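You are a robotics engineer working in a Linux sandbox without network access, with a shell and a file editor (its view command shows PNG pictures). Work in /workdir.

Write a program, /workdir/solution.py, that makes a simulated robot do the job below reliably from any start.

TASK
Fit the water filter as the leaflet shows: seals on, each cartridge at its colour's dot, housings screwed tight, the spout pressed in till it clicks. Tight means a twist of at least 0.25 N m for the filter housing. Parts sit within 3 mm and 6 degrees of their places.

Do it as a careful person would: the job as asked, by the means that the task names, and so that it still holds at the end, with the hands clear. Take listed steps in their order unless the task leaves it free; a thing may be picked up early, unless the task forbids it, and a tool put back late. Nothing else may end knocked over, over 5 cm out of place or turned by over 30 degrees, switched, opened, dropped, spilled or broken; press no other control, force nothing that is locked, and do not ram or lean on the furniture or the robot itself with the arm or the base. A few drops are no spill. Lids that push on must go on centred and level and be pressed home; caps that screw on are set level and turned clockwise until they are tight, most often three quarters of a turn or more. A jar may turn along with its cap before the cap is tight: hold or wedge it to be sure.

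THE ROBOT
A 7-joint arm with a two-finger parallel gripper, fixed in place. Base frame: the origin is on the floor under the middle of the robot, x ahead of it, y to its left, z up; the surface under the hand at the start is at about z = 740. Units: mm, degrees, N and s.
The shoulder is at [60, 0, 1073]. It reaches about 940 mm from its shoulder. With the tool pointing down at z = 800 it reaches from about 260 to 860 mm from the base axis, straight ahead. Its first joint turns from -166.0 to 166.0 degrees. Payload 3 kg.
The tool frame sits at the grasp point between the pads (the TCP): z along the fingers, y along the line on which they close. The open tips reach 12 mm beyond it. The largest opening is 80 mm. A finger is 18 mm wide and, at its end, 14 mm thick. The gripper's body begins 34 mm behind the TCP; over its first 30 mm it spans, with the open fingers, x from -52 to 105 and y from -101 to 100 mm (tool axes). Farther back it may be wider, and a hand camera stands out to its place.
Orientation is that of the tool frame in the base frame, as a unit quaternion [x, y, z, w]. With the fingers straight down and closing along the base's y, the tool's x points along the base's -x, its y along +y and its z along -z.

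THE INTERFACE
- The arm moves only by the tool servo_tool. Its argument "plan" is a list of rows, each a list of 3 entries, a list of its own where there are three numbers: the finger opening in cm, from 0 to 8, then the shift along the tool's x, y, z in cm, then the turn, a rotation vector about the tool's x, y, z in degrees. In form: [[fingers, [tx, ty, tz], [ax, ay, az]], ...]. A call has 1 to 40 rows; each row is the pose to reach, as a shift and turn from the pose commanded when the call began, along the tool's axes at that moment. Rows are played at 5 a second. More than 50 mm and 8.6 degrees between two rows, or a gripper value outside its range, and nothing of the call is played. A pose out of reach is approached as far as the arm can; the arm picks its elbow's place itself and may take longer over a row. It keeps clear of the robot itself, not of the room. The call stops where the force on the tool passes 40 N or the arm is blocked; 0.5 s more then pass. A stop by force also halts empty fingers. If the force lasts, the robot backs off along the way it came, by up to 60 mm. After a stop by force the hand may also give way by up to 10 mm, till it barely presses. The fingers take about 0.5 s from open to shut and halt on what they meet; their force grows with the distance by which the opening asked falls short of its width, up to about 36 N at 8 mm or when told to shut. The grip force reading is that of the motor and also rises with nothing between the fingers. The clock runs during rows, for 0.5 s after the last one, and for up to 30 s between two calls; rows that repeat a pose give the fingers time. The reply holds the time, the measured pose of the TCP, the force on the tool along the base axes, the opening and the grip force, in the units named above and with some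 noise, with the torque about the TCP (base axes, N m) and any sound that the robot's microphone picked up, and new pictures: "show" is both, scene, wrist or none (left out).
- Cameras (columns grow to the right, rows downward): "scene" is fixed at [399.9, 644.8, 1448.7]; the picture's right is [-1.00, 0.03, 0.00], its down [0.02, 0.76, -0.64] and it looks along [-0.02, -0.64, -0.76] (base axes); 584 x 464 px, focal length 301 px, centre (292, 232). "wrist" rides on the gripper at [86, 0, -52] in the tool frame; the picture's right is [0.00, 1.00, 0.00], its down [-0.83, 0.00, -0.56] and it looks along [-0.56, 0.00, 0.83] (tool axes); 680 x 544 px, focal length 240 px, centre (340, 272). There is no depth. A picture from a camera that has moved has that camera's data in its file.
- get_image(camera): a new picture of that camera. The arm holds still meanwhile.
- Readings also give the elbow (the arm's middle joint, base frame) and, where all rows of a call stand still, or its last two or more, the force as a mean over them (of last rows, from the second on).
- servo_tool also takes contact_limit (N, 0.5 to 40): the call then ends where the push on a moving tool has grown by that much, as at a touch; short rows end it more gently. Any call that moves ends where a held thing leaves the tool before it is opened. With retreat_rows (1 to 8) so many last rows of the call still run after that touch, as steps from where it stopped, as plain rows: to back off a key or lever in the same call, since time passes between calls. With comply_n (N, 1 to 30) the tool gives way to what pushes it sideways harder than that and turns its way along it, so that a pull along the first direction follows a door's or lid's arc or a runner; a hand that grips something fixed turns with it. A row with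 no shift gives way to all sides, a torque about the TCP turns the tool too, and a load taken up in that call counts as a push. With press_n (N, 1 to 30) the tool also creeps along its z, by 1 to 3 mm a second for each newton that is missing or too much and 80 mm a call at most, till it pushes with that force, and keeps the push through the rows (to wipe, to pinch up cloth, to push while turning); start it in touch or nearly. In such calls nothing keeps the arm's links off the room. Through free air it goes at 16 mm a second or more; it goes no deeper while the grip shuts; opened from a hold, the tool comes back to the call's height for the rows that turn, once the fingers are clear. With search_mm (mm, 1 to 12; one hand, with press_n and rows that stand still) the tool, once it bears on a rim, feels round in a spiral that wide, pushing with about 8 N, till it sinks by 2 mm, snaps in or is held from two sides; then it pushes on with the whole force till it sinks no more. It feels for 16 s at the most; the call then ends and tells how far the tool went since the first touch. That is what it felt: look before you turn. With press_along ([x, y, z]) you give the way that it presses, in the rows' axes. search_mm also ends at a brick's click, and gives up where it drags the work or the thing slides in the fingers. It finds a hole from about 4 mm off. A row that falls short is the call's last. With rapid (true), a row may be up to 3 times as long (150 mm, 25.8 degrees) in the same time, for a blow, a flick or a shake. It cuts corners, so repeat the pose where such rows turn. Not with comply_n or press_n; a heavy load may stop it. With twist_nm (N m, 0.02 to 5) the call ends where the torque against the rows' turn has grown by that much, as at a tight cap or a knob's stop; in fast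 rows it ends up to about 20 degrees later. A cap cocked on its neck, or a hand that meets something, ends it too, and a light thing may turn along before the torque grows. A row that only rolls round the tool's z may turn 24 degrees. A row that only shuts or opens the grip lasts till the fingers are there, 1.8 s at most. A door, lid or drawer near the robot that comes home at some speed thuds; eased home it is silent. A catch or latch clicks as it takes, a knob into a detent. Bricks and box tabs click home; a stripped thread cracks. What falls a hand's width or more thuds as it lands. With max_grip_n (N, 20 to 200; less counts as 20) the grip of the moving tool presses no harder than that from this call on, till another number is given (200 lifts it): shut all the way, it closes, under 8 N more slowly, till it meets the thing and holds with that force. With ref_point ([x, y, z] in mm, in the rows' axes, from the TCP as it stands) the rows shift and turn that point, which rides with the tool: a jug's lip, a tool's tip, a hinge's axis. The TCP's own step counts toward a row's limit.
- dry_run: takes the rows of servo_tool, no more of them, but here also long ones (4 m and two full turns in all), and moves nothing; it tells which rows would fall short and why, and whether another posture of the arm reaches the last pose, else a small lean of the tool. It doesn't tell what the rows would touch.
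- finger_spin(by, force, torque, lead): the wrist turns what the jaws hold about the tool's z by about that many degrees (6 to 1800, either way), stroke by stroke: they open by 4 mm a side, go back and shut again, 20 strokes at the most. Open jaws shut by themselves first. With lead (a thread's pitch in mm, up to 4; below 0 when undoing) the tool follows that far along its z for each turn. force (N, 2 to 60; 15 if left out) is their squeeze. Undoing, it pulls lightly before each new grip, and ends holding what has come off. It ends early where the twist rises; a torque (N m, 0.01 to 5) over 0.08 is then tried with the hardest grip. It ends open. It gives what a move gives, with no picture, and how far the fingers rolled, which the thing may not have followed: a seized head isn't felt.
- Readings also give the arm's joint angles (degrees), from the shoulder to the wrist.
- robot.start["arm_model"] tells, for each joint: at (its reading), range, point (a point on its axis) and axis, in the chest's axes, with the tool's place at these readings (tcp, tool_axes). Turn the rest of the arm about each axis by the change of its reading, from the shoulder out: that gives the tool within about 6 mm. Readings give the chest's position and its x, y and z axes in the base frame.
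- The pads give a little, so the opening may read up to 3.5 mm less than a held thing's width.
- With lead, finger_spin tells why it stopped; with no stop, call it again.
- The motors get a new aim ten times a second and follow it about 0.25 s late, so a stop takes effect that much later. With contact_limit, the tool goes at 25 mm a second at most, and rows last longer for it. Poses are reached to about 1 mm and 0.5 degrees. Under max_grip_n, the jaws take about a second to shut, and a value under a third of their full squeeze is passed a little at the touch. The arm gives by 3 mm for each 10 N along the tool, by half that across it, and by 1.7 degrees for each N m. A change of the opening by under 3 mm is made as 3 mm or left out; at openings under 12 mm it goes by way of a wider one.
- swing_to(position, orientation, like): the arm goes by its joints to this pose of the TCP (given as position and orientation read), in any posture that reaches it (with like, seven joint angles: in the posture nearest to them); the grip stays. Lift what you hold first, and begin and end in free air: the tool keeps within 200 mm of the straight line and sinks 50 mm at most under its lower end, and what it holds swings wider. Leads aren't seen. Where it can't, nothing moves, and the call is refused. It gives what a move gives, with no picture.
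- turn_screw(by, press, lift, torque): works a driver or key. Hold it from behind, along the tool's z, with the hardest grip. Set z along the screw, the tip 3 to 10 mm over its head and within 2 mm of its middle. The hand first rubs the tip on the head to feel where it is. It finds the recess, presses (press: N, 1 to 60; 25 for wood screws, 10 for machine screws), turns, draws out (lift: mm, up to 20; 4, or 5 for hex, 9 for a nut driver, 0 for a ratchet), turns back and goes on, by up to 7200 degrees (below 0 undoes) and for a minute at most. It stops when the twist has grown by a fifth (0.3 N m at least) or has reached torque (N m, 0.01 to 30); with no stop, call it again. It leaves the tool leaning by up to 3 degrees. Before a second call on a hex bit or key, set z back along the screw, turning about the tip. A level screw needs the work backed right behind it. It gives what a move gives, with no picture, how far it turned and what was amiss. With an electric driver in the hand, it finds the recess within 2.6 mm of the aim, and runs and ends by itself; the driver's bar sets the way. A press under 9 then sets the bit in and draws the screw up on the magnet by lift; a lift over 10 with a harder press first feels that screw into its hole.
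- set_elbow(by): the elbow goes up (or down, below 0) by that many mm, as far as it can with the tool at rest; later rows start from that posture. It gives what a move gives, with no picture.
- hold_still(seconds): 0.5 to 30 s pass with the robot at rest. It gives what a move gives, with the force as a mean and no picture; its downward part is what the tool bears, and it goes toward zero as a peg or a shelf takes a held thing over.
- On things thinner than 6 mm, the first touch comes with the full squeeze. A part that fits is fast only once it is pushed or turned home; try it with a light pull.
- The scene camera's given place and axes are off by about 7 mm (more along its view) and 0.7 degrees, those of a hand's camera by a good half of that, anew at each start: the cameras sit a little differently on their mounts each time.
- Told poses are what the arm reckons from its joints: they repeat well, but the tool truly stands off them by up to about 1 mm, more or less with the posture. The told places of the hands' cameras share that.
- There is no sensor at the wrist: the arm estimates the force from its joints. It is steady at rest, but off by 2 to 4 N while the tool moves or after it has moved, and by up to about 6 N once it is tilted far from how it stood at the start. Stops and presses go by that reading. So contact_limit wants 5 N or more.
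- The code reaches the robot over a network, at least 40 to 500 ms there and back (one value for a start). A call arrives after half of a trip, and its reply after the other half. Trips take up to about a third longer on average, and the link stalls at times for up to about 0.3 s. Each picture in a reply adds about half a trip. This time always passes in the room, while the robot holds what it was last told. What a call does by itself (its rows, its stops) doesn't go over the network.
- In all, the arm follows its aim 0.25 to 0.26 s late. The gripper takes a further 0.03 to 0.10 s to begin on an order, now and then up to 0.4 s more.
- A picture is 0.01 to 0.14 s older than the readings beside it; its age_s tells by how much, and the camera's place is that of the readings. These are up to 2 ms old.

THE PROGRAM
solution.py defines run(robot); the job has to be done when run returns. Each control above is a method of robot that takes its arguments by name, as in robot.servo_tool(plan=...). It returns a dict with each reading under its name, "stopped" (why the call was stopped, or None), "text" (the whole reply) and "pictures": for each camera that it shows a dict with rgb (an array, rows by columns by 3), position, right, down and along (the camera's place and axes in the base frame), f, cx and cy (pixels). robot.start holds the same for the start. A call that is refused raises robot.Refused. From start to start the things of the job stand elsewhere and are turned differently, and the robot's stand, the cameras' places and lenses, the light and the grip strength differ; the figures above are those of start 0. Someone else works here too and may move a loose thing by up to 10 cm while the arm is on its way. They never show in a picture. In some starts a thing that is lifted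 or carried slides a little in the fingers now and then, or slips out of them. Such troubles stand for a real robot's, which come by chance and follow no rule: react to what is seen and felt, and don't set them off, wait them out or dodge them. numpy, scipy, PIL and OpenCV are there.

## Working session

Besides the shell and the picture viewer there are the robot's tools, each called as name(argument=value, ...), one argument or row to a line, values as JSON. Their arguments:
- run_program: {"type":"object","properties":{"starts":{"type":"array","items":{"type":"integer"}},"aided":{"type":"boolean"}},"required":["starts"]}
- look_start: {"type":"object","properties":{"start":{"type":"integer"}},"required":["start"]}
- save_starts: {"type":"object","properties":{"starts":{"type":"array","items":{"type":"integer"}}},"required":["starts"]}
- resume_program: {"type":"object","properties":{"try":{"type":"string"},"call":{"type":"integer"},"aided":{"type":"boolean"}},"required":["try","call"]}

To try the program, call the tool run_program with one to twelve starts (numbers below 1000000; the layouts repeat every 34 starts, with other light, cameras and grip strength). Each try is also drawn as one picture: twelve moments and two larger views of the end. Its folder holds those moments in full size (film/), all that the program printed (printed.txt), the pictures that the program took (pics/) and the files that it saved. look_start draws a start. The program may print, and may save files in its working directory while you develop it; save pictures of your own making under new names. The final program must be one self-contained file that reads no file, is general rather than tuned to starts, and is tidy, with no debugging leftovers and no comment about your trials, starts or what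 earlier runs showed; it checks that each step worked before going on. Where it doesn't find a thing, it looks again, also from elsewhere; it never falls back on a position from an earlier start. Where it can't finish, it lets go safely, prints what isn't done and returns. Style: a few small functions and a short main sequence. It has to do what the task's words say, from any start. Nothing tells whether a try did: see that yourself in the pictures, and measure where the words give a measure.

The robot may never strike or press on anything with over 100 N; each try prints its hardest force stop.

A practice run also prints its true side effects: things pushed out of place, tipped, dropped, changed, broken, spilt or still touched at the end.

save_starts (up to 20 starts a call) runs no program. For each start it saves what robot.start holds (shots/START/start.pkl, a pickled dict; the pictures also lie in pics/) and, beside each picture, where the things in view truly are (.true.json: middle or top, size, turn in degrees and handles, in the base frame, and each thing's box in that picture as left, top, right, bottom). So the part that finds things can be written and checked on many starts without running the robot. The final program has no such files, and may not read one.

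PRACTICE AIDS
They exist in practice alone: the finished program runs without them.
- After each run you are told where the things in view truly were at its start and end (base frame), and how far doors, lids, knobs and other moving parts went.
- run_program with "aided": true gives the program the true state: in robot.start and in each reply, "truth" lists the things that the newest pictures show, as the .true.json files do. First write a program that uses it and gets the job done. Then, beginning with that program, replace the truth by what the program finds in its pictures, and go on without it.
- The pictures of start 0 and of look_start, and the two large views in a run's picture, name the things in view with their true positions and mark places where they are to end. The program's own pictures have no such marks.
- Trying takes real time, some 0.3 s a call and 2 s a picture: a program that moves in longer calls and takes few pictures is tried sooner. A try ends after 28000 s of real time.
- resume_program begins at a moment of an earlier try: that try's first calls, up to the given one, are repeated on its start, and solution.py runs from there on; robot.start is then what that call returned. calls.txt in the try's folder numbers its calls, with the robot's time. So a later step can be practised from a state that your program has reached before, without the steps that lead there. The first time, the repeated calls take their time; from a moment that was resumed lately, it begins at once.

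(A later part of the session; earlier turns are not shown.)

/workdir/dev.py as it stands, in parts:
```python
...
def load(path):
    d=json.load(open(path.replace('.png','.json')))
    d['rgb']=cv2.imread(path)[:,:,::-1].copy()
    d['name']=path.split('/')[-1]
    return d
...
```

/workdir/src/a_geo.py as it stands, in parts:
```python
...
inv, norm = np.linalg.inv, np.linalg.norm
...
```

run_program(
  starts=[0,1,2,3,5,6,7,8],
  aided=true,
)

```text
start 0: the program ran to its end; ended at 226 s after 119 calls; force stops 0; side effects: none; picture: runs/017_start0/film.png
truly, at the start (base frame, mm): black seal middle [727.0, 327.0, 754.0], turned -81.0 degrees; white cartridge middle [641.0, 460.0, 775.0], turned 84.0 degrees; black seal middle [739.0, 247.0, 754.0], turned -81.0 degrees; black cartridge middle [596.0, 398.0, 775.0], turned 103.0 degrees; black seal middle [751.0, 168.0, 754.0], turned -81.0 degrees; orange cartridge middle [423.0, 302.0, 775.0], turned -91.0 degrees; filter housing middle [455.0, -57.0, 767.0], turned 119.0 degrees; filter housing middle [633.0, -210.0, 767.0], turned -90.0 degrees; filter housing middle [710.0, -90.0, 767.0], turned -6.0 degrees; spout middle [774.0, 0.0, 818.0], turned 1.0 degrees
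truly, at the end (base frame, mm): black seal middle [740.0, 232.0, 758.0], turned -82.0 degrees; white cartridge middle [641.0, 460.0, 775.0], turned 84.0 degrees; black seal middle [741.0, 248.0, 754.0], turned -81.0 degrees; black cartridge middle [596.0, 398.0, 775.0], turned 103.0 degrees; black seal middle [753.0, 169.0, 754.0], turned -81.0 degrees; orange cartridge middle [423.0, 302.0, 775.0], turned -91.0 degrees; filter housing middle [633.0, -210.0, 767.0], turned -90.0 degrees; filter housing middle [710.0, -90.0, 767.0], turned -6.0 degrees; spout middle [774.0, 0.0, 818.0], turned 1.0 degrees; seal rest middle [741.0, 248.0, 746.0], turned -81.0 degrees
calib [-1.6  -1.35  0.21  0.62 -2.35 -0.78 -0.16  0.2  -0.21] 0.92
[30] seal
   choose seal 3.2 26 [(0, 164), (0, 157)]
   take seal [726.48 326.79 754.  ] moved [0.39 0.9  0.  ] 0.77 T[0.5 0.2 0. ] tilt 0/0
   carry at 740
   held [ 1.98  0.16 -0.29  0.47 -1.51  0.07] 0.89 T[ 0.6 -0.1  0.4] tilt 0/0 T[-1.2 -0.  -0.1] tilt 0/2
   #48 servo_tool [637.5 250.6 797.6] 5.4 stopped in row 8: the force on the tool changed by as much as was asked; the commanded pos 
   lowered [-0.42 -0.21 -0.3 ] [1.1, -1.2, 2.0] T[ 0.9 -0.1  0.2] tilt 0/0
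   inspect seal [0. 0. 0.] 0.0 0.0 T[ 0.4 33.7 95. ] tilt 0/0
[52] seal
   choose seal 8.3 54 [(5, 173), (5, 175)]
   take seal [750.66 168.   754.  ] moved [0.77 0.   0.  ] 0.61 T[ 0.3 -0.   0. ] tilt 0/0
   #61 servo_tool [747.  192.3 768.9] 19.8 stopped in row 2: the force on the tool changed by as much as was asked; the commanded pos 
seal: the hand met something on its way to the seal
[76] seal
   choose seal 8.3 54 [(5, 173), (5, 175)]
   take seal [750.97 168.45 754.  ] moved [0.71 0.13 0.  ] 0.69 T[ 0.  -0.4  0. ] tilt 0/0
   #84 servo_tool [746.4 193.1 768.9] 19.4 stopped in row 2: the force on the tool changed by as much as was asked; the commanded pos 
seal: the hand met something on its way to the seal
[99] seal
   choose seal 8.3 54 [(5, 173), (5, 175)]
   take seal [752.03 168.78 754.  ] moved [0.42 0.3  0.  ] 0.72 T[-0.   0.2  0. ] tilt 0/0
   #104 servo_tool [747.9 192.4 769. ] 19.8 stopped in row 2: the force on the tool changed by as much as was asked; the commanded pos 
seal: the hand met something on its way to the seal

start 1: the program ran to its end; ended at 908 s after 367 calls; force stops 0; side effects: none; picture: runs/017_start1/film.png
truly, at the start (base frame, mm): black seal middle [787.0, 219.0, 754.0], turned -94.0 degrees; white cartridge middle [539.0, 395.0, 775.0], turned -154.0 degrees; black seal middle [781.0, 140.0, 754.0], turned -94.0 degrees; black cartridge middle [722.0, 303.0, 775.0], turned 169.0 degrees; black seal middle [775.0, 60.0, 754.0], turned -94.0 degrees; orange cartridge middle [433.0, 203.0, 775.0], turned -19.0 degrees; filter housing middle [441.0, -174.0, 767.0], turned -173.0 degrees; filter housing middle [532.0, -344.0, 767.0], turned -10.0 degrees; filter housing middle [677.0, -261.0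, 767.0], turned -85.0 degrees; spout middle [760.0, -146.0, 818.0], turned 18.0 degrees
truly, at the end (base frame, mm): white cartridge middle [638.0, 175.0, 821.0], turned -180.0 degrees; black seal middle [638.0, 175.0, 772.0], turned -92.0 degrees; black cartridge middle [638.0, 91.0, 821.0], turned 151.0 degrees; black seal middle [638.0, 91.0, 772.0], turned -92.0 degrees; orange cartridge middle [638.0, 6.0, 821.0], turned -48.0 degrees; filter housing middle [638.0, 5.0, 825.0], turned -85.0 degrees; filter housing middle [638.0, 90.0, 825.0], turned 99.0 degrees; filter housing middle [638.0, 175.0, 825.0], turned -38.0 degrees; spout middle [642.0, -201.0, 748.0], turned -155.0 degrees; spout stand middle [748.0, -119.0, 754.0], turned -68.0 degrees; seal rest middle [781.0, 140.0, 746.0], turned -94.0 degrees; leaflet middle [932.0, 29.0, 873.0], turned -90.0 degrees
 [-0.24 -0.29  0.  ] 0.45 T[-0.6 -0.8 -0.2] tilt 91/91
   carry at 740
   held [-1.25 -0.16  1.37  0.1   0.84 -0.06] 0.16 T[ 0.2 -1.7 -0. ] tilt 91/91 T[-0.1 -2.9  0.7] tilt 91/90
   #294 servo_tool [ 479.8 -154.4  768.1] 54.9 stopped in row 8: the force on the tool changed by as much as was asked; the commanded pos 
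   lowered [ 0.07  0.04 -0.  ] [0.5, -1.8, -0.7] T[ 0.2 -1.  -0.1] tilt 91/91
   choose housing 56.6 148 [(46, 294), (45, 110)]
   take housing [ 480.3  -197.38  767.2 ] moved [ 4.69 -0.33  0.  ] 0.64 T[ 0.7 -0.6 -0.2] tilt 91/91
   carry at 740
   held [-1.44  0.    2.38 -0.03  0.58  0.71] 0.47 T[-0.4 -0.1  0.9] tilt 1/0 T[-0.6 -2.4  1.6] tilt 1/1
   #314 servo_tool [ 500.3 -312.9  829.4] 52.2 stopped in row 8: the force on the tool changed by as much as was asked; the commanded pos 
   lowered [-0.15 -0.26 -0.01] [1.0, 0.9, 1.2] T[-1.1 -0.1  1. ] tilt 1/0
   choose housing 0.3 48 [(0, 50), (0, 44)]
   take housing [ 499.01 -311.92  790.  ] moved [-1.28  0.61  0.  ] 0.49 T[-0.  -1.1  0. ] tilt 0/0
   carry at 740
   held [-2.88  0.49  1.95  0.41  1.14 -0.09] 0.5 T[-0.3 -0.5  0.4] tilt 1/0 T[-1.7 -2.2  2.3] tilt 1/1
   #338 servo_tool [637.9   6.  870. ] 52.4 stopped in row 7: the force on the tool changed by as much as was asked; the commanded pos 
   lowered [ 0.6 -1.2 -0.6] [2.6, -1.4, 0.4] T[-0.4 -0.4  0.6] tilt 0/0
   spin 400.0 None [637.9   6.  866.9] [8.2, 22.7, -7.8, 120.7, 6.9, 37.8, -9.0]
   #340 finger_spin [637.8   5.9 865.1] 67.2 the twist at the wrist rose to the torque asked for 
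   spin 323.0 the twist at the wrist rose to the torque asked for [637.8   5.9 865.1] [5.9, 22.6, -5.3, 121.2, 4.2, 36.7, -40.2]
   inspect housing [ 1.24  0.91 -4.04] 0.5 0.64 T[ 0.3 -1.5  0. ] tilt 0/0
[342] spout
   choose spout 7.4 4 [(1, 122), (0, 6)]
   take spout [ 750.09 -114.84  747.  ] moved [0.16 1.19 0.  ] 0.77 T[-2.6 -4.3  0.4] tilt 1/1 yaw -7.0
   carry at 740
   held [-0.92 -0.24  0.12  0.37 -0.75 -0.9 ] 0.02 T[-1.5  4.  -0.1] tilt 2/0 yaw -6.3 T[-3.   4.9  0.4] tilt 2/1 yaw -7.2
   #360 servo_tool [634.2 -63.3 905.8] 9.0 stopped in row 1: the force on the tool changed by as much as was asked; the commanded pos 
   lowered [ 0.39 -0.26 18.68] [2.1, -0.7, -1.0] T[-2.3  3.9  0. ] tilt 2/0 yaw -5.3
   press 15 [635.5 -63.2 905.7] None [0.1, -1.4, 14.1]
   press 22 [636.2 -64.1 905.8] None [0.0, -0.9, 21.0]
   press 30 [637.1 -64.4 905.8] None [-0.5, -1.0, 29.7]
   inspect spout [0. 0. 0.] 0.0 0.0 T[  32.2 -137.5  -93.3] tilt 93/0 yaw -65.1

start 2: the program ran to its end; ended at 863 s after 354 calls; force stops 1, the hardest at 40 N; side effects: none; picture: runs/017_start2/film.png
truly, at the start (base frame, mm): black seal middle [833.0, -225.0, 754.0], turned -132.0 degrees; white cartridge middle [845.0, -34.0, 775.0], turned 66.0 degrees; black seal middle [779.0, -285.0, 754.0], turned -132.0 degrees; black cartridge middle [911.0, -83.0, 775.0], turned 88.0 degrees; black seal middle [726.0, -344.0, 754.0], turned -132.0 degrees; orange cartridge middle [680.0, -45.0, 775.0], turned 5.0 degrees; filter housing middle [447.0, -280.0, 767.0], turned 57.0 degrees; filter housing middle [419.0, -447.0, 790.0], turned -145.0 degrees; filter housing middle [526.0, -542.0, 767.0], turned 67.0 degrees; spout middle [608.0, -432.0, 818.0], turned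 -60.0 degrees
truly, at the end (base frame, mm): black seal middle [752.0, -151.0, 772.0], turned -142.0 degrees; white cartridge middle [751.0, -150.0, 821.0], turned 61.0 degrees; black seal middle [691.0, -210.0, 772.0], turned -136.0 degrees; black cartridge middle [692.0, -210.0, 821.0], turned 161.0 degrees; black seal middle [631.0, -271.0, 772.0], turned -112.0 degrees; orange cartridge middle [631.0, -271.0, 821.0], turned -15.0 degrees; filter housing middle [692.0, -211.0, 825.0], turned -78.0 degrees; filter housing middle [752.0, -151.0, 825.0], turned -101.0 degrees; filter housing middle [631.0, -271.0, 825.0], turned -103.0 degrees; spout middle [562.0, -301.0, 841.0], turned -134.0 degrees; spout stand middle [634.0, -416.0, 754.0], turned -149.0 degrees; seal rest middle [779.0, -285.0, 746.0], turned -132.0 degrees; leaflet middle [872.0, -435.0, 873.0], turned -136.0 degrees
766.6] 49.8 stopped in row 9: the force on the tool changed by as much as was asked; the commanded pos 
   lowered [-0.05  0.   -0.2 ] [-1.3, 1.1, 0.1] T[1.4 0.6 0. ] tilt 91/91
   choose housing 54.0 76 [(36, 66), (55, 120)]
   take housing [ 335.78 -460.16  767.2 ] moved [0.16 4.46 0.  ] 0.62 T[ 0.2 -0.8 -0.2] tilt 91/91
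   carry at 740
   held [ 0.03  0.21  2.57 -0.16 -0.08  0.22] 0.52 T[ 0.1  0.6 -0.3] tilt 0/0 T[-0.7 -1.5  1.2] tilt 0/0
   #280 servo_tool [ 327.8 -470.1  830.2] 52.1 stopped in row 8: the force on the tool changed by as much as was asked; the commanded pos 
   lowered [ 0.41 -0.25  0.35] [-3.2, 0.1, 2.7] T[-0.   0.6 -0.3] tilt 0/0
   choose housing 0.4 48 [(0, 45), (0, 40)]
   take housing [ 325.13 -473.43  790.  ] moved [-2.34 -4.06  0.  ] 0.05 T[-5.1 51.4  0. ] tilt 0/0
housing: the housing is not where it was
[301] housing
   choose housing 0.2 48 [(0, 39), (0, 40)]
   take housing [ 319.49 -421.16  790.  ] moved [-0.9   0.28  0.  ] 0.7 T[ 0.5 -0.8  0. ] tilt 0/0
   carry at 740
   held [-2.23  0.24  1.74  0.05  0.72  0.03] 0.6 T[ 1.1 -0.5  0.3] tilt 0/0 T[-0.6 -1.2  2. ] tilt 0/1
   #322 servo_tool [ 631.2 -270.8  869.6] 52.9 stopped in row 8: the force on the tool changed by as much as was asked; the commanded pos 
   lowered [-0.53  0.19 -0.2 ] [-0.6, -0.1, 0.3] T[ 0.2 -0.6  0.2] tilt 0/0
   spin 400.0 None [ 631.4 -271.   866.2] [-19.1, 29.9, -6.8, 108.9, 6.2, 41.4, -4.3]
   #324 finger_spin [ 631.6 -271.   864.3] 66.9 the twist at the wrist rose to the torque asked for 
   spin 321.0 the twist at the wrist rose to the torque asked for [ 631.6 -271.   864.3] [-22.4, 29.8, -3.2, 109.4, 3.1, 40.2, -25.9]
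   inspect housing [ 0.38  0.1  -3.06] 0.8 0.67 T[-0.3 -0.4  0. ] tilt 0/0
[326] spout
   choose spout 6.2 3 [(1, 66), (0, 346)]
   take spout [ 634.92 -415.42  747.  ] moved [1.15 0.79 0.  ] 0.78 T[-1.2 -1.9  0.4] tilt 1/1 yaw 0.3
   carry at 740
   held [-0.56 -0.04  0.84 -0.24  0.64 -0.16] 0.12 T[-1.2 -0.2  0.7] tilt 1/0 yaw 1.0 T[-1.3 -0.2  1.3] tilt 1/0 yaw 0.8
   #347 servo_tool [ 579.  -317.2  904.8] 9.0 stopped in row 1: the force on the tool changed by as much as was asked; the commanded pos 
   lowered [-0.21  0.17 17.08] [0.7, 0.8, 0.8] T[-0.9  0.  -0.4] tilt 1/0 yaw 1.0
   press 15 [ 580.  -317.6  887.6] None [-1.4, 1.6, 14.0]
   #349 servo_tool [ 580.1 -318.4  886.5] 9.0 None snap
   press 22 [ 580.1 -318.4  886.5] snap [-4.9, 1.5, 21.6]
   inspect spout [ 0.52  0.36 -3.43] 0.9 0.14 T[ 0.  -0.7 -0.3] tilt 0/0 yaw 1.0

start 3: the program ran to its end; ended at 908 s after 383 calls; force stops 0; side effects: none; picture: runs/017_start3/film.png
truly, at the start (base frame, mm): black seal middle [749.0, 404.0, 754.0], turned -90.0 degrees; white cartridge middle [566.0, 543.0, 775.0], turned -131.0 degrees; black seal middle [749.0, 324.0, 754.0], turned -90.0 degrees; black cartridge middle [724.0, 496.0, 775.0], turned 178.0 degrees; black seal middle [749.0, 244.0, 754.0], turned -90.0 degrees; orange cartridge middle [504.0, 444.0, 775.0], turned 180.0 degrees; filter housing middle [487.0, 85.0, 767.0], turned -4.0 degrees; filter housing middle [563.0, -40.0, 767.0], turned -168.0 degrees; filter housing middle [690.0, 16.0, 767.0], turned 84.0 degrees; spout middle [750.0, 95.0, 818.0], turned -4.0 degrees
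truly, at the end (base frame, mm): black seal middle [638.0, 376.0, 772.0], turned -128.0 degrees; white cartridge middle [638.0, 376.0, 821.0], turned -147.0 degrees; black seal middle [637.0, 290.0, 772.0], turned -123.0 degrees; black cartridge middle [638.0, 291.0, 821.0], turned 175.0 degrees; orange cartridge middle [637.0, 205.0, 821.0], turned 153.0 degrees; filter housing middle [638.0, 375.0, 825.0], turned -177.0 degrees; filter housing middle [638.0, 205.0, 825.0], turned -54.0 degrees; filter housing middle [638.0, 290.0, 825.0], turned -40.0 degrees; spout middle [552.0, 152.0, 768.0], turned 158.0 degrees; spout stand middle [753.0, 124.0, 754.0], turned -95.0 degrees; seal rest middle [750.0, 324.0, 746.0], turned -90.0 degrees; leaflet middle [917.0, 226.0, 873.0], turned -89.0 degrees
8 -39.63 767.2 ] moved [-0.32 -0.02  0.  ] 0.52 T[ 0.4 -0.4 -0.2] tilt 91/91
   carry at 740
   held [-0.71  0.35 -0.45  0.72 -0.64 -0.88] 0.52 T[0.4 0.3 0.8] tilt 91/91 T[ 0.3 -0.5  0.8] tilt 91/92
   #310 servo_tool [506.6  -3.7 767.5] 55.1 stopped in row 8: the force on the tool changed by as much as was asked; the commanded pos 
   lowered [-0.32 -0.56 -0.1 ] [0.5, 3.9, 0.3] T[ 0.6 -0.3 -0.1] tilt 91/91
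   choose housing 56.6 148 [(46, 294), (45, 111)]
   take housing [521.19 -43.71 767.2 ] moved [3.4  0.41 0.  ] 0.58 T[-0.2 -0.3 -0.2] tilt 91/91
   carry at 740
   held [-0.3  -0.14  2.7  -0.35  0.08  0.25] 0.54 T[-0.2 -0.1  0.2] tilt 1/0 T[ 0.5 -2.1  1.9] tilt 1/1
   #333 servo_tool [596.7 -62.2 829.2] 52.4 stopped in row 7: the force on the tool changed by as much as was asked; the commanded pos 
   lowered [ 0.1  -0.84  0.56] [-0.9, -2.3, 1.7] T[ 0.4  0.1 -0.6] tilt 0/0
   choose housing 0.3 48 [(0, 36), (0, 40)]
   take housing [595.56 -61.73 790.  ] moved [-0.88 -0.58  0.  ] 0.72 T[ 0.4 -0.3  0. ] tilt 0/0
   carry at 935
   held [-2.48  0.12  1.7  -0.2   0.79  0.02] 0.6 T[0.2 0.7 0.1] tilt 0/0 T[-0.6 -1.1  1.8] tilt 0/1
   #353 servo_tool [637.6 204.9 869.3] 53.0 stopped in row 9: the force on the tool changed by as much as was asked; the commanded pos 
   lowered [-0.05 -0.46 -0.6 ] [0.0, 1.7, 1.5] T[0.5 0.1 0.6] tilt 0/0
   spin 400.0 None [638.  205.3 866. ] [15.5, 27.2, 4.1, 113.3, -2.5, 39.6, 1.0]
   #355 finger_spin [637.7 204.4 863.4] 67.0 the twist at the wrist rose to the torque asked for 
   spin 314.0 the twist at the wrist rose to the torque asked for [637.7 204.4 863.4] [10.4, 27.6, 9.2, 113.7, -5.8, 38.9, -25.1]
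   inspect housing [ 0.55  0.73 -3.13] 0.7 0.62 T[ 0.4 -0.4  0. ] tilt 0/0
[357] spout
   choose spout 6.8 4 [(1, 79), (0, 347)]
   take spout [751.75 126.37 747.  ] moved [0.2  1.98 0.  ] 0.8 T[ 2.8 -2.1  0.4] tilt 1/1 yaw 4.9
   carry at 740
   held [ 1.65 -0.09  1.22  0.39 -0.12 -0.12] 0.15 T[-1.5 -2.9  0.5] tilt 1/0 yaw 4.1 T[ 0.1 -2.5  1.8] tilt 1/1 yaw 4.0
   #376 servo_tool [633.4 135.8 905.7] 8.8 stopped in row 1: the force on the tool changed by as much as was asked; the commanded pos 
   lowered [ 0.    0.41 18.57] [0.1, 0.9, 1.7] T[-2.5 -3.   1.1] tilt 1/0 yaw 4.1
   press 15 [634.3 135.7 905.7] None [-1.8, 1.9, 13.4]
   press 22 [635.4 135.7 905.4] None [-1.1, 2.5, 21.8]
   press 30 [636.3 135.7 905.5] None [-1.2, 3.0, 29.0]
   inspect spout [-0.    0.07  0.03] 0.4 0.02 T[-57.6  16.6 -73.3] tilt 111/0 yaw -112.0

start 5: the program ran to its end; ended at 421 s after 247 calls; force stops 0; side effects: none; picture: runs/017_start5/film.png
truly, at the start (base frame, mm): black seal middle [822.0, 184.0, 754.0], turned -90.0 degrees; white cartridge middle [705.0, 335.0, 775.0], turned -96.0 degrees; black seal middle [822.0, 104.0, 754.0], turned -90.0 degrees; black cartridge middle [577.0, 238.0, 775.0], turned -109.0 degrees; black seal middle [822.0, 24.0, 754.0], turned -90.0 degrees; orange cartridge middle [518.0, 158.0, 775.0], turned 160.0 degrees; filter housing middle [553.0, -242.0, 767.0], turned 40.0 degrees; filter housing middle [769.0, -383.0, 767.0], turned -15.0 degrees; filter housing middle [768.0, -263.0, 767.0], turned 48.0 degrees; spout middle [802.0, -145.0, 818.0], turned 7.0 degrees
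truly, at the end (base frame, mm): black seal middle [688.0, -45.0, 780.0], turned -98.0 degrees; white cartridge middle [688.0, 125.0, 821.0], turned -116.0 degrees; black seal middle [688.0, 125.0, 779.0], turned -79.0 degrees; black cartridge middle [688.0, 40.0, 821.0], turned -141.0 degrees; black seal middle [688.0, 40.0, 772.0], turned -91.0 degrees; orange cartridge middle [688.0, -45.0, 821.0], turned 146.0 degrees; filter housing middle [539.0, -245.0, 790.0], turned -91.0 degrees; filter housing middle [769.0, -383.0, 767.0], turned -15.0 degrees; filter housing middle [768.0, -263.0, 767.0], turned 48.0 degrees; spout middle [802.0, -145.0, 818.0], turned 7.0 degrees
e on the tool changed by as much as was asked; the commanded pos 
   lowered [ 0.44 -0.69 17.1 ] [-0.7, 0.8, -0.3] T[ 0.4 -0.4 -0.1] tilt 0/0
   inspect white cartridge [ 0.16  0.37 -0.85] 0.9 0.42 T[ 2.  -1.1  0. ] tilt 0/0
[122] black cartridge
   choose black cartridge 0.5 48 [(0, 49), (0, 41)]
   take black cartridge [575.25 237.71 775.  ] moved [ 0.05 -0.4   0.  ] 0.84 T[1.8 0.3 0. ] tilt 0/0
   carry at 935
   held [-4.01  0.65  2.08 -0.85  0.79  0.02] 0.44 T[ 0.1  0.5 -0. ] tilt 0/0 T[-1.8 -2.9  2.1] tilt 0/1
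   #141 servo_tool [686.8  40.8 845.6] 34.9 stopped in row 9: the force on the tool changed by as much as was asked; the commanded pos 
   lowered [ 0.79 -0.7   0.  ] [2.4, -3.0, 0.5] T[-0.  -0.3 -0. ] tilt 0/0
   inspect black cartridge [ 0.4   0.49 -0.68] 0.7 0.3 T[ 1.8 -1.1  0. ] tilt 0/0
[144] orange cartridge
   choose orange cartridge 0.2 48 [(0, 47), (0, 49)]
   take orange cartridge [516.75 157.97 775.  ] moved [ 0.35 -0.35  0.  ] 0.85 T[1.2 0.  0. ] tilt 0/0
   carry at 935
   held [-3.43  0.51  1.72 -0.67  1.17  0.02] 0.27 T[0.3 0.1 0.5] tilt 0/0 T[-1.2 -2.5  2.2] tilt 0/1
   #166 servo_tool [686.3 -44.1 845.9] 34.3 stopped in row 9: the force on the tool changed by as much as was asked; the commanded pos 
   lowered [ 0.35 -0.28 -0.1 ] [2.8, -1.7, 0.1] T[ 0.2 -0.8  0.1] tilt 1/0
   inspect orange cartridge [ 0.32  0.45 -0.65] 0.9 0.34 T[ 1.7 -1.1  0. ] tilt 0/0
[169] housing
   choose housing 72.8 148 [(36, 250), (55, 117)]
   take housing [ 552.56 -240.85  767.2 ] moved [0.92 0.13 0.  ] 0.35 T[ 0.4 -1.2 -0.2] tilt 91/91
housing: the housing is not where it was
[188] housing
   choose housing 72.6 148 [(36, 250), (55, 117)]
   take housing [ 552.35 -241.01  767.2 ] moved [0.35 0.04 0.  ] 0.34 T[ 0.7 -1.  -0.2] tilt 91/91
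housing: the housing is not where it was
[206] housing
   choose housing 72.7 148 [(36, 250), (55, 117)]
   take housing [ 552.33 -241.    767.2 ] moved [0.4 0.2 0. ] 0.35 T[ 0.7 -1.  -0.2] tilt 91/91
   carry at 740
   held [-0.18  0.25  2.35 -0.89 -2.99  1.05] 0.39 T[-1.4 -0.9  0. ] tilt 178/0 T[-0.2 -5.   1.2] tilt 178/3
   #226 servo_tool [ 540.4 -246.4  830.7] 55.9 stopped in row 6: the force on the tool changed by as much as was asked; the commanded pos 
   lowered [-0.03 -0.1   1.15] [1.0, 0.3, -1.4] T[-0.7 -0.9 -0.2] tilt 178/0
   choose housing 0.4 48 [(0, 42), (0, 49)]
   take housing [ 538.94 -245.06  790.  ] moved [-1.66  1.08  0.  ] 0.34 T[0.1 0.1 0. ] tilt 180/0
housing: the housing is not where it was

start 6: the program ran to its end; ended at 823 s after 340 calls; force stops 0; side effects: none; picture: runs/017_start6/film.png
truly, at the start (base frame, mm): black seal middle [757.0, 302.0, 754.0], turned -102.0 degrees; white cartridge middle [584.0, 498.0, 775.0], turned -155.0 degrees; black seal middle [740.0, 223.0, 754.0], turned -102.0 degrees; black cartridge middle [650.0, 447.0, 775.0], turned 179.0 degrees; black seal middle [724.0, 145.0, 754.0], turned -102.0 degrees; orange cartridge middle [575.0, 337.0, 775.0], turned 25.0 degrees; filter housing middle [557.0, -144.0, 767.0], turned -14.0 degrees; filter housing middle [676.0, -221.0, 767.0], turned 76.0 degrees; filter housing middle [688.0, -94.0, 790.0], turned -92.0 degrees; spout middle [752.0, -34.0, 818.0], turned 11.0 degrees
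truly, at the end (base frame, mm): black seal middle [637.0, 106.0, 772.0], turned -129.0 degrees; white cartridge middle [638.0, 275.0, 821.0], turned -177.0 degrees; black seal middle [638.0, 274.0, 772.0], turned -84.0 degrees; black cartridge middle [638.0, 190.0, 821.0], turned 165.0 degrees; black seal middle [797.0, 271.0, 746.0], turned -32.0 degrees; orange cartridge middle [638.0, 105.0, 821.0], turned 11.0 degrees; filter housing middle [638.0, 190.0, 825.0], turned -55.0 degrees; filter housing middle [638.0, 105.0, 825.0], turned -51.0 degrees; filter housing middle [638.0, 275.0, 825.0], turned -60.0 degrees; spout middle [555.0, 4.0, 749.0], turned 11.0 degrees; spout stand middle [745.0, -6.0, 754.0], turned -76.0 degrees; seal rest middle [740.0, 223.0, 746.0], turned -102.0 degrees; leaflet middle [917.0, 176.0, 873.0], turned -92.0 degrees
] moved [0.13 0.56 0.  ] 0.56 T[-0.  -0.8 -0.2] tilt 91/91
   carry at 740
   held [-0.19 -0.15  0.38 -0.3  -0.66  0.12] 0.66 T[ 0.2 -0.4  0. ] tilt 91/91 T[ 0.  -0.5  0.9] tilt 91/90
   #267 servo_tool [ 591.2 -161.9  766.6] 51.8 stopped in row 9: the force on the tool changed by as much as was asked; the commanded pos 
   lowered [ 0.15 -0.15 -0.1 ] [-1.5, 1.2, 0.4] T[-0.  -0.9  0. ] tilt 91/91
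   choose housing 53.8 76 [(36, 66), (55, 121)]
   take housing [ 562.84 -189.6   767.2 ] moved [-2.17  1.42  0.  ] 0.49 T[ 0.2 -0.4 -0.2] tilt 91/91
   carry at 740
   held [ 0.08 -0.07  2.28  0.06 -0.14  0.15] 0.49 T[ 0.1 -0.1 -0.2] tilt 0/0 T[ 0.6 -2.   1.2] tilt 0/0
   #286 servo_tool [ 618.3 -156.4  829.8] 52.6 stopped in row 8: the force on the tool changed by as much as was asked; the commanded pos 
   lowered [-0.12  0.44  0.57] [-1.1, 1.7, 2.5] T[ 0.8  0.6 -0.6] tilt 0/0
   choose housing 0.3 48 [(0, 46), (0, 50)]
   take housing [ 618.89 -155.66  790.  ] moved [0.64 1.48 0.  ] 0.6 T[ 0.1 -0.3  0. ] tilt 0/0
   carry at 935
   held [-1.97  0.18  1.78  0.03  0.79 -0.06] 0.53 T[-0.3  0.   0.1] tilt 1/0 T[-0.8 -1.3  1.9] tilt 1/1
   #310 servo_tool [638.3 105.4 868.9] 52.9 stopped in row 9: the force on the tool changed by as much as was asked; the commanded pos 
   lowered [-0.02  0.11 -0.1 ] [-1.3, 0.5, 0.8] T[-0.1 -0.3  0.1] tilt 0/0
   spin 400.0 None [638.2 104.8 865.4] [7.6, 23.6, 2.8, 119.5, -2.9, 36.5, -8.0]
   #312 finger_spin [638.4 105.5 863.1] 67.7 the twist at the wrist rose to the torque asked for 
   spin 323.0 the twist at the wrist rose to the torque asked for [638.4 105.5 863.1] [2.0, 24.3, 8.5, 119.1, -6.1, 37.1, -41.6]
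   inspect housing [ 0.44  0.89 -3.31] 0.4 0.62 T[-0.1 -0.1  0. ] tilt 0/0
[314] spout
   choose spout 7.2 4 [(1, 103), (0, 357)]
   take spout [746.25  -3.   747.  ] moved [-0.27  1.87  0.  ] 0.75 T[-3.3 -2.8  0.4] tilt 1/1 yaw -6.8
   carry at 740
   held [ 0.88  0.2   0.99 -0.68  1.91  0.14] 0.06 T[-2.8  2.9  0.3] tilt 1/0 yaw -3.9 T[-0.4  2.1  0.5] tilt 1/2 yaw -3.8
   #333 servo_tool [633.8  35.1 905.3] 9.0 stopped in row 1: the force on the tool changed by as much as was asked; the commanded pos 
   lowered [ 0.02 -0.19 18.37] [0.1, 1.0, 0.4] T[-3.1  3.   1.3] tilt 1/0 yaw -3.9
   press 15 [635.7  35.2 905.2] None [-1.7, 0.1, 14.2]
   press 22 [636.6  35.6 905.1] None [-1.2, -0.2, 21.3]
   press 30 [638.3  35.3 905. ] None [-0.2, -0.6, 28.0]
   inspect spout [0. 0. 0.] 0.0 0.0 T[-55.1 -31.1 -92.3] tilt 94/0 yaw 101.0

start 7: the program ran to its end; ended at 890 s after 428 calls; force stops 0; side effects: none; picture: runs/017_start7/film.png
truly, at the start (base frame, mm): black seal middle [767.0, 298.0, 754.0], turned -92.0 degrees; white cartridge middle [534.0, 446.0, 775.0], turned 46.0 degrees; black seal middle [764.0, 218.0, 754.0], turned -92.0 degrees; black cartridge middle [723.0, 416.0, 775.0], turned 145.0 degrees; black seal middle [761.0, 138.0, 754.0], turned -92.0 degrees; orange cartridge middle [526.0, 284.0, 775.0], turned -122.0 degrees; filter housing middle [485.0, -67.0, 767.0], turned 179.0 degrees; filter housing middle [614.0, -190.0, 767.0], turned 172.0 degrees; filter housing middle [827.0, -165.0, 767.0], turned -17.0 degrees; spout middle [714.0, -3.0, 818.0], turned -22.0 degrees
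truly, at the end (base frame, mm): black seal middle [637.0, 276.0, 772.0], turned -89.0 degrees; white cartridge middle [638.0, 275.0, 821.0], turned 28.0 degrees; black seal middle [638.0, 190.0, 772.0], turned -92.0 degrees; black cartridge middle [638.0, 190.0, 821.0], turned 132.0 degrees; black seal middle [637.0, 105.0, 772.0], turned -96.0 degrees; orange cartridge middle [638.0, 106.0, 821.0], turned -140.0 degrees; filter housing middle [638.0, 275.0, 825.0], turned -39.0 degrees; filter housing middle [638.0, 190.0, 825.0], turned -32.0 degrees; filter housing middle [638.0, 105.0, 825.0], turned -56.0 degrees; spout middle [604.0, -112.0, 748.0], turned -177.0 degrees; spout stand middle [723.0, 25.0, 754.0], turned -109.0 degrees; seal rest middle [764.0, 218.0, 746.0], turned -92.0 degrees; leaflet middle [919.0, 126.0, 873.0], turned -93.0 degrees
at 740
   held [-0.84 -0.34  1.5  -0.11  0.67 -0.13] 0.42 T[-0.3 -1.2  0.5] tilt 91/91 T[-0.7 -1.7  1.7] tilt 91/90
   #353 servo_tool [ 652.8 -128.9  767.1] 55.0 stopped in row 9: the force on the tool changed by as much as was asked; the commanded pos 
   lowered [ 0.22  0.34 -0.2 ] [-0.3, 0.9, 0.8] T[ 0.2 -0.6  0.1] tilt 91/91
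   choose housing 56.7 148 [(46, 293), (45, 107)]
   take housing [ 653.42 -172.31  767.2 ] moved [-2.46 -0.62  0.  ] 0.62 T[-0.4  0.3 -0.2] tilt 91/91
   carry at 740
   held [-0.64 -0.2   2.42  0.48  0.64 -1.02] 0.51 T[-0.3 -0.  -0.3] tilt 2/0 T[-1.2 -1.7  1. ] tilt 2/1
   #375 servo_tool [ 652.  -183.1  830.7] 52.3 stopped in row 9: the force on the tool changed by as much as was asked; the commanded pos 
   lowered [ 0.03 -0.79  1.66] [1.1, -0.5, 0.8] T[ 0.4 -0.2 -0.7] tilt 1/0
   choose housing 0.2 48 [(0, 47), (0, 50)]
   take housing [ 653.73 -182.37  790.  ] moved [ 0.93 -0.32  0.  ] 0.77 T[ 0.3 -0.6  0. ] tilt 0/0
   carry at 965
   held [-2.22 -0.29  1.    0.03  0.74  0.12] 0.51 T[-0.4 -0.9  0.3] tilt 0/0 T[-1.5 -2.2  1.3] tilt 0/1
   #399 servo_tool [638.5 106.2 869. ] 53.0 stopped in row 8: the force on the tool changed by as much as was asked; the commanded pos 
   lowered [-0.72 -0.32 -0.4 ] [0.6, 0.9, 0.7] T[ 0.  -0.5  0.4] tilt 0/0
   spin 400.0 None [637.6 105.3 865.2] [10.7, 23.6, -0.3, 119.4, -0.5, 36.9, -9.0]
   #401 finger_spin [638.2 105.8 863.1] 67.1 the twist at the wrist rose to the torque asked for 
   spin 329.0 the twist at the wrist rose to the torque asked for [638.2 105.8 863.1] [5.3, 24.2, 5.1, 119.0, -3.8, 37.2, -33.2]
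   inspect housing [ 0.2   0.33 -2.99] 0.7 0.65 T[-0.7 -0.9  0. ] tilt 0/0
[403] spout
   choose spout 5.7 4 [(1, 71), (0, 356)]
   take spout [726.23  27.24 747.  ] moved [0.7  1.34 0.  ] 0.77 T[-3.5 -1.9  0.4] tilt 1/1 yaw -4.9
   carry at 905
   held [ 0.41  0.05  0.26 -0.   -0.33  0.18] 0.02 T[-2.3  3.2  0.6] tilt 1/0 yaw -4.3 T[-2.1  3.1  1. ] tilt 1/0 yaw -4.1
   #421 servo_tool [635.6  37.1 905.6] 9.0 stopped in row 1: the force on the tool changed by as much as was asked; the commanded pos 
   lowered [ 0.75  0.78 18.18] [0.2, 0.8, 1.7] T[-2.3  2.4  1.4] tilt 1/0 yaw -3.9
   press 15 [636.   36.2 905.7] None [-0.3, -0.2, 13.5]
   press 22 [637.3  36.1 905.6] None [-2.3, -1.2, 22.1]
   press 30 [637.8  36.  905.6] None [-2.2, -0.6, 30.6]
   #426 servo_tool [637.9  36.2 905.6] 25.0 None thud
   inspect spout [0.   0.13 0.03] 0.7 0.01 T[  -6.7 -147.9  -93.3] tilt 93/0 yaw -87.0

start 8: the program ran to its end; ended at 818 s after 390 calls; force stops 0; side effects: none; picture: runs/017_start8/film.png
truly, at the start (base frame, mm): black seal middle [748.0, 299.0, 754.0], turned -97.0 degrees; white cartridge middle [542.0, 508.0, 775.0], turned 145.0 degrees; black seal middle [739.0, 220.0, 754.0], turned -97.0 degrees; black cartridge middle [620.0, 422.0, 775.0], turned -149.0 degrees; black seal middle [730.0, 140.0, 754.0], turned -97.0 degrees; orange cartridge middle [456.0, 389.0, 775.0], turned 96.0 degrees; filter housing middle [568.0, -56.0, 767.0], turned -149.0 degrees; filter housing middle [575.0, -205.0, 767.0], turned -78.0 degrees; filter housing middle [764.0, -182.0, 767.0], turned 93.0 degrees; spout middle [751.0, -15.0, 818.0], turned 12.0 degrees
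truly, at the end (base frame, mm): black seal middle [638.0, 276.0, 772.0], turned -104.0 degrees; white cartridge middle [638.0, 276.0, 821.0], turned 115.0 degrees; black seal middle [638.0, 104.0, 772.0], turned -108.0 degrees; black cartridge middle [638.0, 191.0, 821.0], turned -175.0 degrees; black seal middle [637.0, 190.0, 772.0], turned -87.0 degrees; orange cartridge middle [638.0, 105.0, 821.0], turned 69.0 degrees; filter housing middle [638.0, 190.0, 825.0], turned -64.0 degrees; filter housing middle [638.0, 275.0, 825.0], turned -60.0 degrees; filter housing middle [638.0, 105.0, 825.0], turned -72.0 degrees; spout middle [610.0, 35.0, 841.0], turned -90.0 degrees; spout stand middle [744.0, 14.0, 754.0], turned -76.0 degrees; seal rest middle [739.0, 220.0, 746.0], turned -97.0 degrees; leaflet middle [928.0, 161.0, 873.0], turned -91.0 degrees
lt 91/91
   carry at 740
   held [-0.29 -0.01  0.21  0.51 -0.66  0.12] 0.67 T[ 0.7  0.2 -0.1] tilt 91/91 T[ 0.6 -0.1  0.6] tilt 91/90
   #317 servo_tool [ 603.6 -112.2  766.3] 51.8 stopped in row 8: the force on the tool changed by as much as was asked; the commanded pos 
   lowered [-0.24 -0.07 -0.  ] [-0.6, 1.9, 1.5] T[ 0.6 -0.1 -0.2] tilt 91/91
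   choose housing 53.9 76 [(36, 66), (55, 115)]
   take housing [ 577.87 -141.84  767.2 ] moved [-2.74  1.92  0.  ] 0.58 T[ 0.1 -1.2 -0.2] tilt 91/91
   carry at 740
   held [-0.15  0.27  1.59  0.01  0.52 -0.29] 0.54 T[ 0.7  0.2 -0.4] tilt 0/0 T[ 0.8 -0.8  0.4] tilt 0/1
   #337 servo_tool [ 548.4 -232.7  829.8] 52.2 stopped in row 9: the force on the tool changed by as much as was asked; the commanded pos 
   lowered [ 0.6  -0.19  0.81] [0.8, -0.5, 1.2] T[ 0.8  0.3 -0.8] tilt 0/0
   choose housing 0.4 48 [(0, 55), (0, 50)]
   take housing [ 547.17 -232.43  790.  ] moved [-0.57 -0.47  0.  ] 0.69 T[1.8 0.4 0. ] tilt 0/0
   carry at 740
   held [-3.44  0.19  1.11 -0.11  0.92 -0.05] 0.52 T[0.8 1.3 0.5] tilt 0/0 T[-0.4 -1.3  1.6] tilt 0/1
   #356 servo_tool [637.2 104.  869.6] 52.6 stopped in row 8: the force on the tool changed by as much as was asked; the commanded pos 
   lowered [-0.12 -1.59 -0.2 ] [0.2, 0.8, 0.6] T[0.7 0.9 0.2] tilt 0/0
   spin 400.0 None [637.8 105.6 866.4] [12.2, 23.6, -1.8, 119.3, 0.0, 37.1, -9.0]
   #358 finger_spin [637.7 105.6 863.4] 67.3 the twist at the wrist rose to the torque asked for 
   spin 323.0 the twist at the wrist rose to the torque asked for [637.7 105.6 863.4] [6.6, 24.1, 3.8, 118.9, -3.1, 37.5, -36.8]
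   inspect housing [ 0.21  0.19 -2.83] 0.9 0.63 T[ 0.7 -0.6  0. ] tilt 0/0
[360] spout
   choose spout 7.2 4 [(1, 102), (0, 356)]
   take spout [744.07  16.13 747.  ] moved [-0.13  1.14  0.  ] 0.77 T[ 0.  -2.3  0.4] tilt 1/1 yaw -1.5
   carry at 740
   held [-1.28 -0.05 -0.53  0.11  0.35 -0.21] 0.07 T[-1.8  0.6  0.5] tilt 0/0 yaw 0.1 T[-2.8  0.9 -0.1] tilt 0/0 yaw -0.1
   #382 servo_tool [633.1  36.1 886.3] 9.0 stopped in row 8: the force on the tool changed by as much as was asked; the commanded pos 
   lowered [ 0.11 -0.25  0.17] [0.1, 1.9, 0.2] T[-0.4  0.8 -0.5] tilt 1/0 yaw 0.1
   press 15 [634.4  36.6 886.2] None [-1.5, 0.6, 13.6]
   press 22 [635.   36.3 886. ] None [-2.1, 1.6, 21.9]
   #385 servo_tool [635.6  35.2 885.1] 9.0 None snap
   press 30 [635.6  35.2 885.1] snap [-7.0, -1.8, 30.5]
   inspect spout [ 0.19  0.1  -0.56] 1.5 0.21 T[ 0.7 -0.6 -0.3] tilt 0/0 yaw -0.0
```

```bash
cd /workdir && cat > ev.py <<'EOF'
"""events from an aided log: jumps of things that the hand does not explain"""
import sys,glob,pickle,numpy as np
from scipy.spatial.transform import Rotation as R
np.set_printoptions(precision=1,suppress=True,linewidth=170)
for d in sorted(glob.glob(sys.argv[1])):
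    L=pickle.load(open(d+'/log.pkl','rb'))['log']; print('==',d)
    prev=None
    for n,e in enumerate(L,1):
        T=e.get('truth') or []; p=np.array(e['position']); M=R.from_quat(e['orientation']).as_matrix()
        shut=e['call']=='servo_tool' and e['args']['plan'][-1][0]==0
        if shut and T:
            c=[t for t in T if t['name'].split()[-1] in('seal','cartridge','housing','spout')]
            if prev: c=[t for t in c if t['name']==prev[0]]
            if not c: continue
            t=min(c,key=lambda t:np.linalg.norm(t['centre']-p)); rel=M.T@(t['centre']-p)
            if prev and np.linalg.norm(rel-prev[1])>1.8: print(' #%d'%n,t['name'],'rel',prev[1],'->',rel,'tilt',prev[2],t['tilt'],'w',e['width'],'rows',len(e['args']['plan']),'z',p[2],(e['stopped'] or '')[:60])
            prev=(t['name'],rel,t['tilt'])
        else: prev=None
EOF
python ev.py 'runs/017*'; grep -h -v '^  ' runs/017_start*/printed.txt | grep -v '^\[' | sort | uniq -c; grep -H '#' runs/017_start*/printed.txt | grep -v 'changed by as much\|twist at'
```

```text
== runs/017_start0
== runs/017_start1
== runs/017_start2
== runs/017_start3
== runs/017_start5
 #64 black seal rel [ -0.2 -25.2   5.4] -> [ -0.7 -24.7   7.4] tilt 0 4 w 5.4 rows 7 z 846.5 
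== runs/017_start6
== runs/017_start7
 #157 orange cartridge rel [ 0.9 -0.4 24.2] -> [  6.6  21.2 157.7] tilt 0 0 w 19.1 rows 11 z 934.6 stopped in row 4: the held thing left the tool; the commande
 #158 orange cartridge rel [  6.6  21.2 157.7] -> [  7.7  21.5 160.1] tilt 0 0 w 0.0 rows 2 z 935.0 
== runs/017_start8
      1 calib [ 2.42 -1.97 -0.28  0.36 -5.47  4.98 -0.07  0.    0.27] 0.86
      1 calib [ 2.98  5.57  0.07 -3.62  0.27  0.29 -0.71 -0.15 -0.12] 0.84
      1 calib [ 4.28  7.73  0.43 -6.2   4.97 -0.09 -0.47 -0.12 -0.45] 0.88
      1 calib [-0.86  3.34  0.13  1.05  1.3   0.29 -0.31 -0.02 -0.18] 0.89
      1 calib [-1.14  3.18 -0.27  0.43  1.14  2.95  0.02 -0.02  0.29] 0.88
      1 calib [-1.6  -1.35  0.21  0.62 -2.35 -0.78 -0.16  0.2  -0.21] 0.92
      1 calib [-1.78  3.83  0.03 -1.33  1.53  2.19 -0.17  0.23  0.01] 0.9
      1 calib [-5.68 -0.42 -0.07  2.16  0.92 -9.5  -0.17  0.01  0.11] 0.9
      6 housing: the housing is not where it was
      1 orange cartridge: stopped in row 4: the held thing left the tool; the commanded pose is now the measured one
      3 seal: the hand met something on its way to the seal
runs/017_start2/printed.txt:   #46 servo_tool [ 733.2 -169.6  800.5] 12.3 stopped in row 2: the force on the tool passed its limit at 40 N (the readings are from af 
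runs/017_start2/printed.txt:   #349 servo_tool [ 580.1 -318.4  886.5] 9.0 None snap
runs/017_start6/printed.txt:   #81 servo_tool [738.7 278.9 835. ] 79.6 None thud
runs/017_start7/printed.txt:   #157 servo_tool [539.1 267.8 934.6] 19.1 stopped in row 4: the held thing left the tool; the commanded pose is now the measured one 
runs/017_start7/printed.txt:   #426 servo_tool [637.9  36.2 905.6] 25.0 None thud
runs/017_start8/printed.txt:   #385 servo_tool [635.6  35.2 885.1] 9.0 None snap
```

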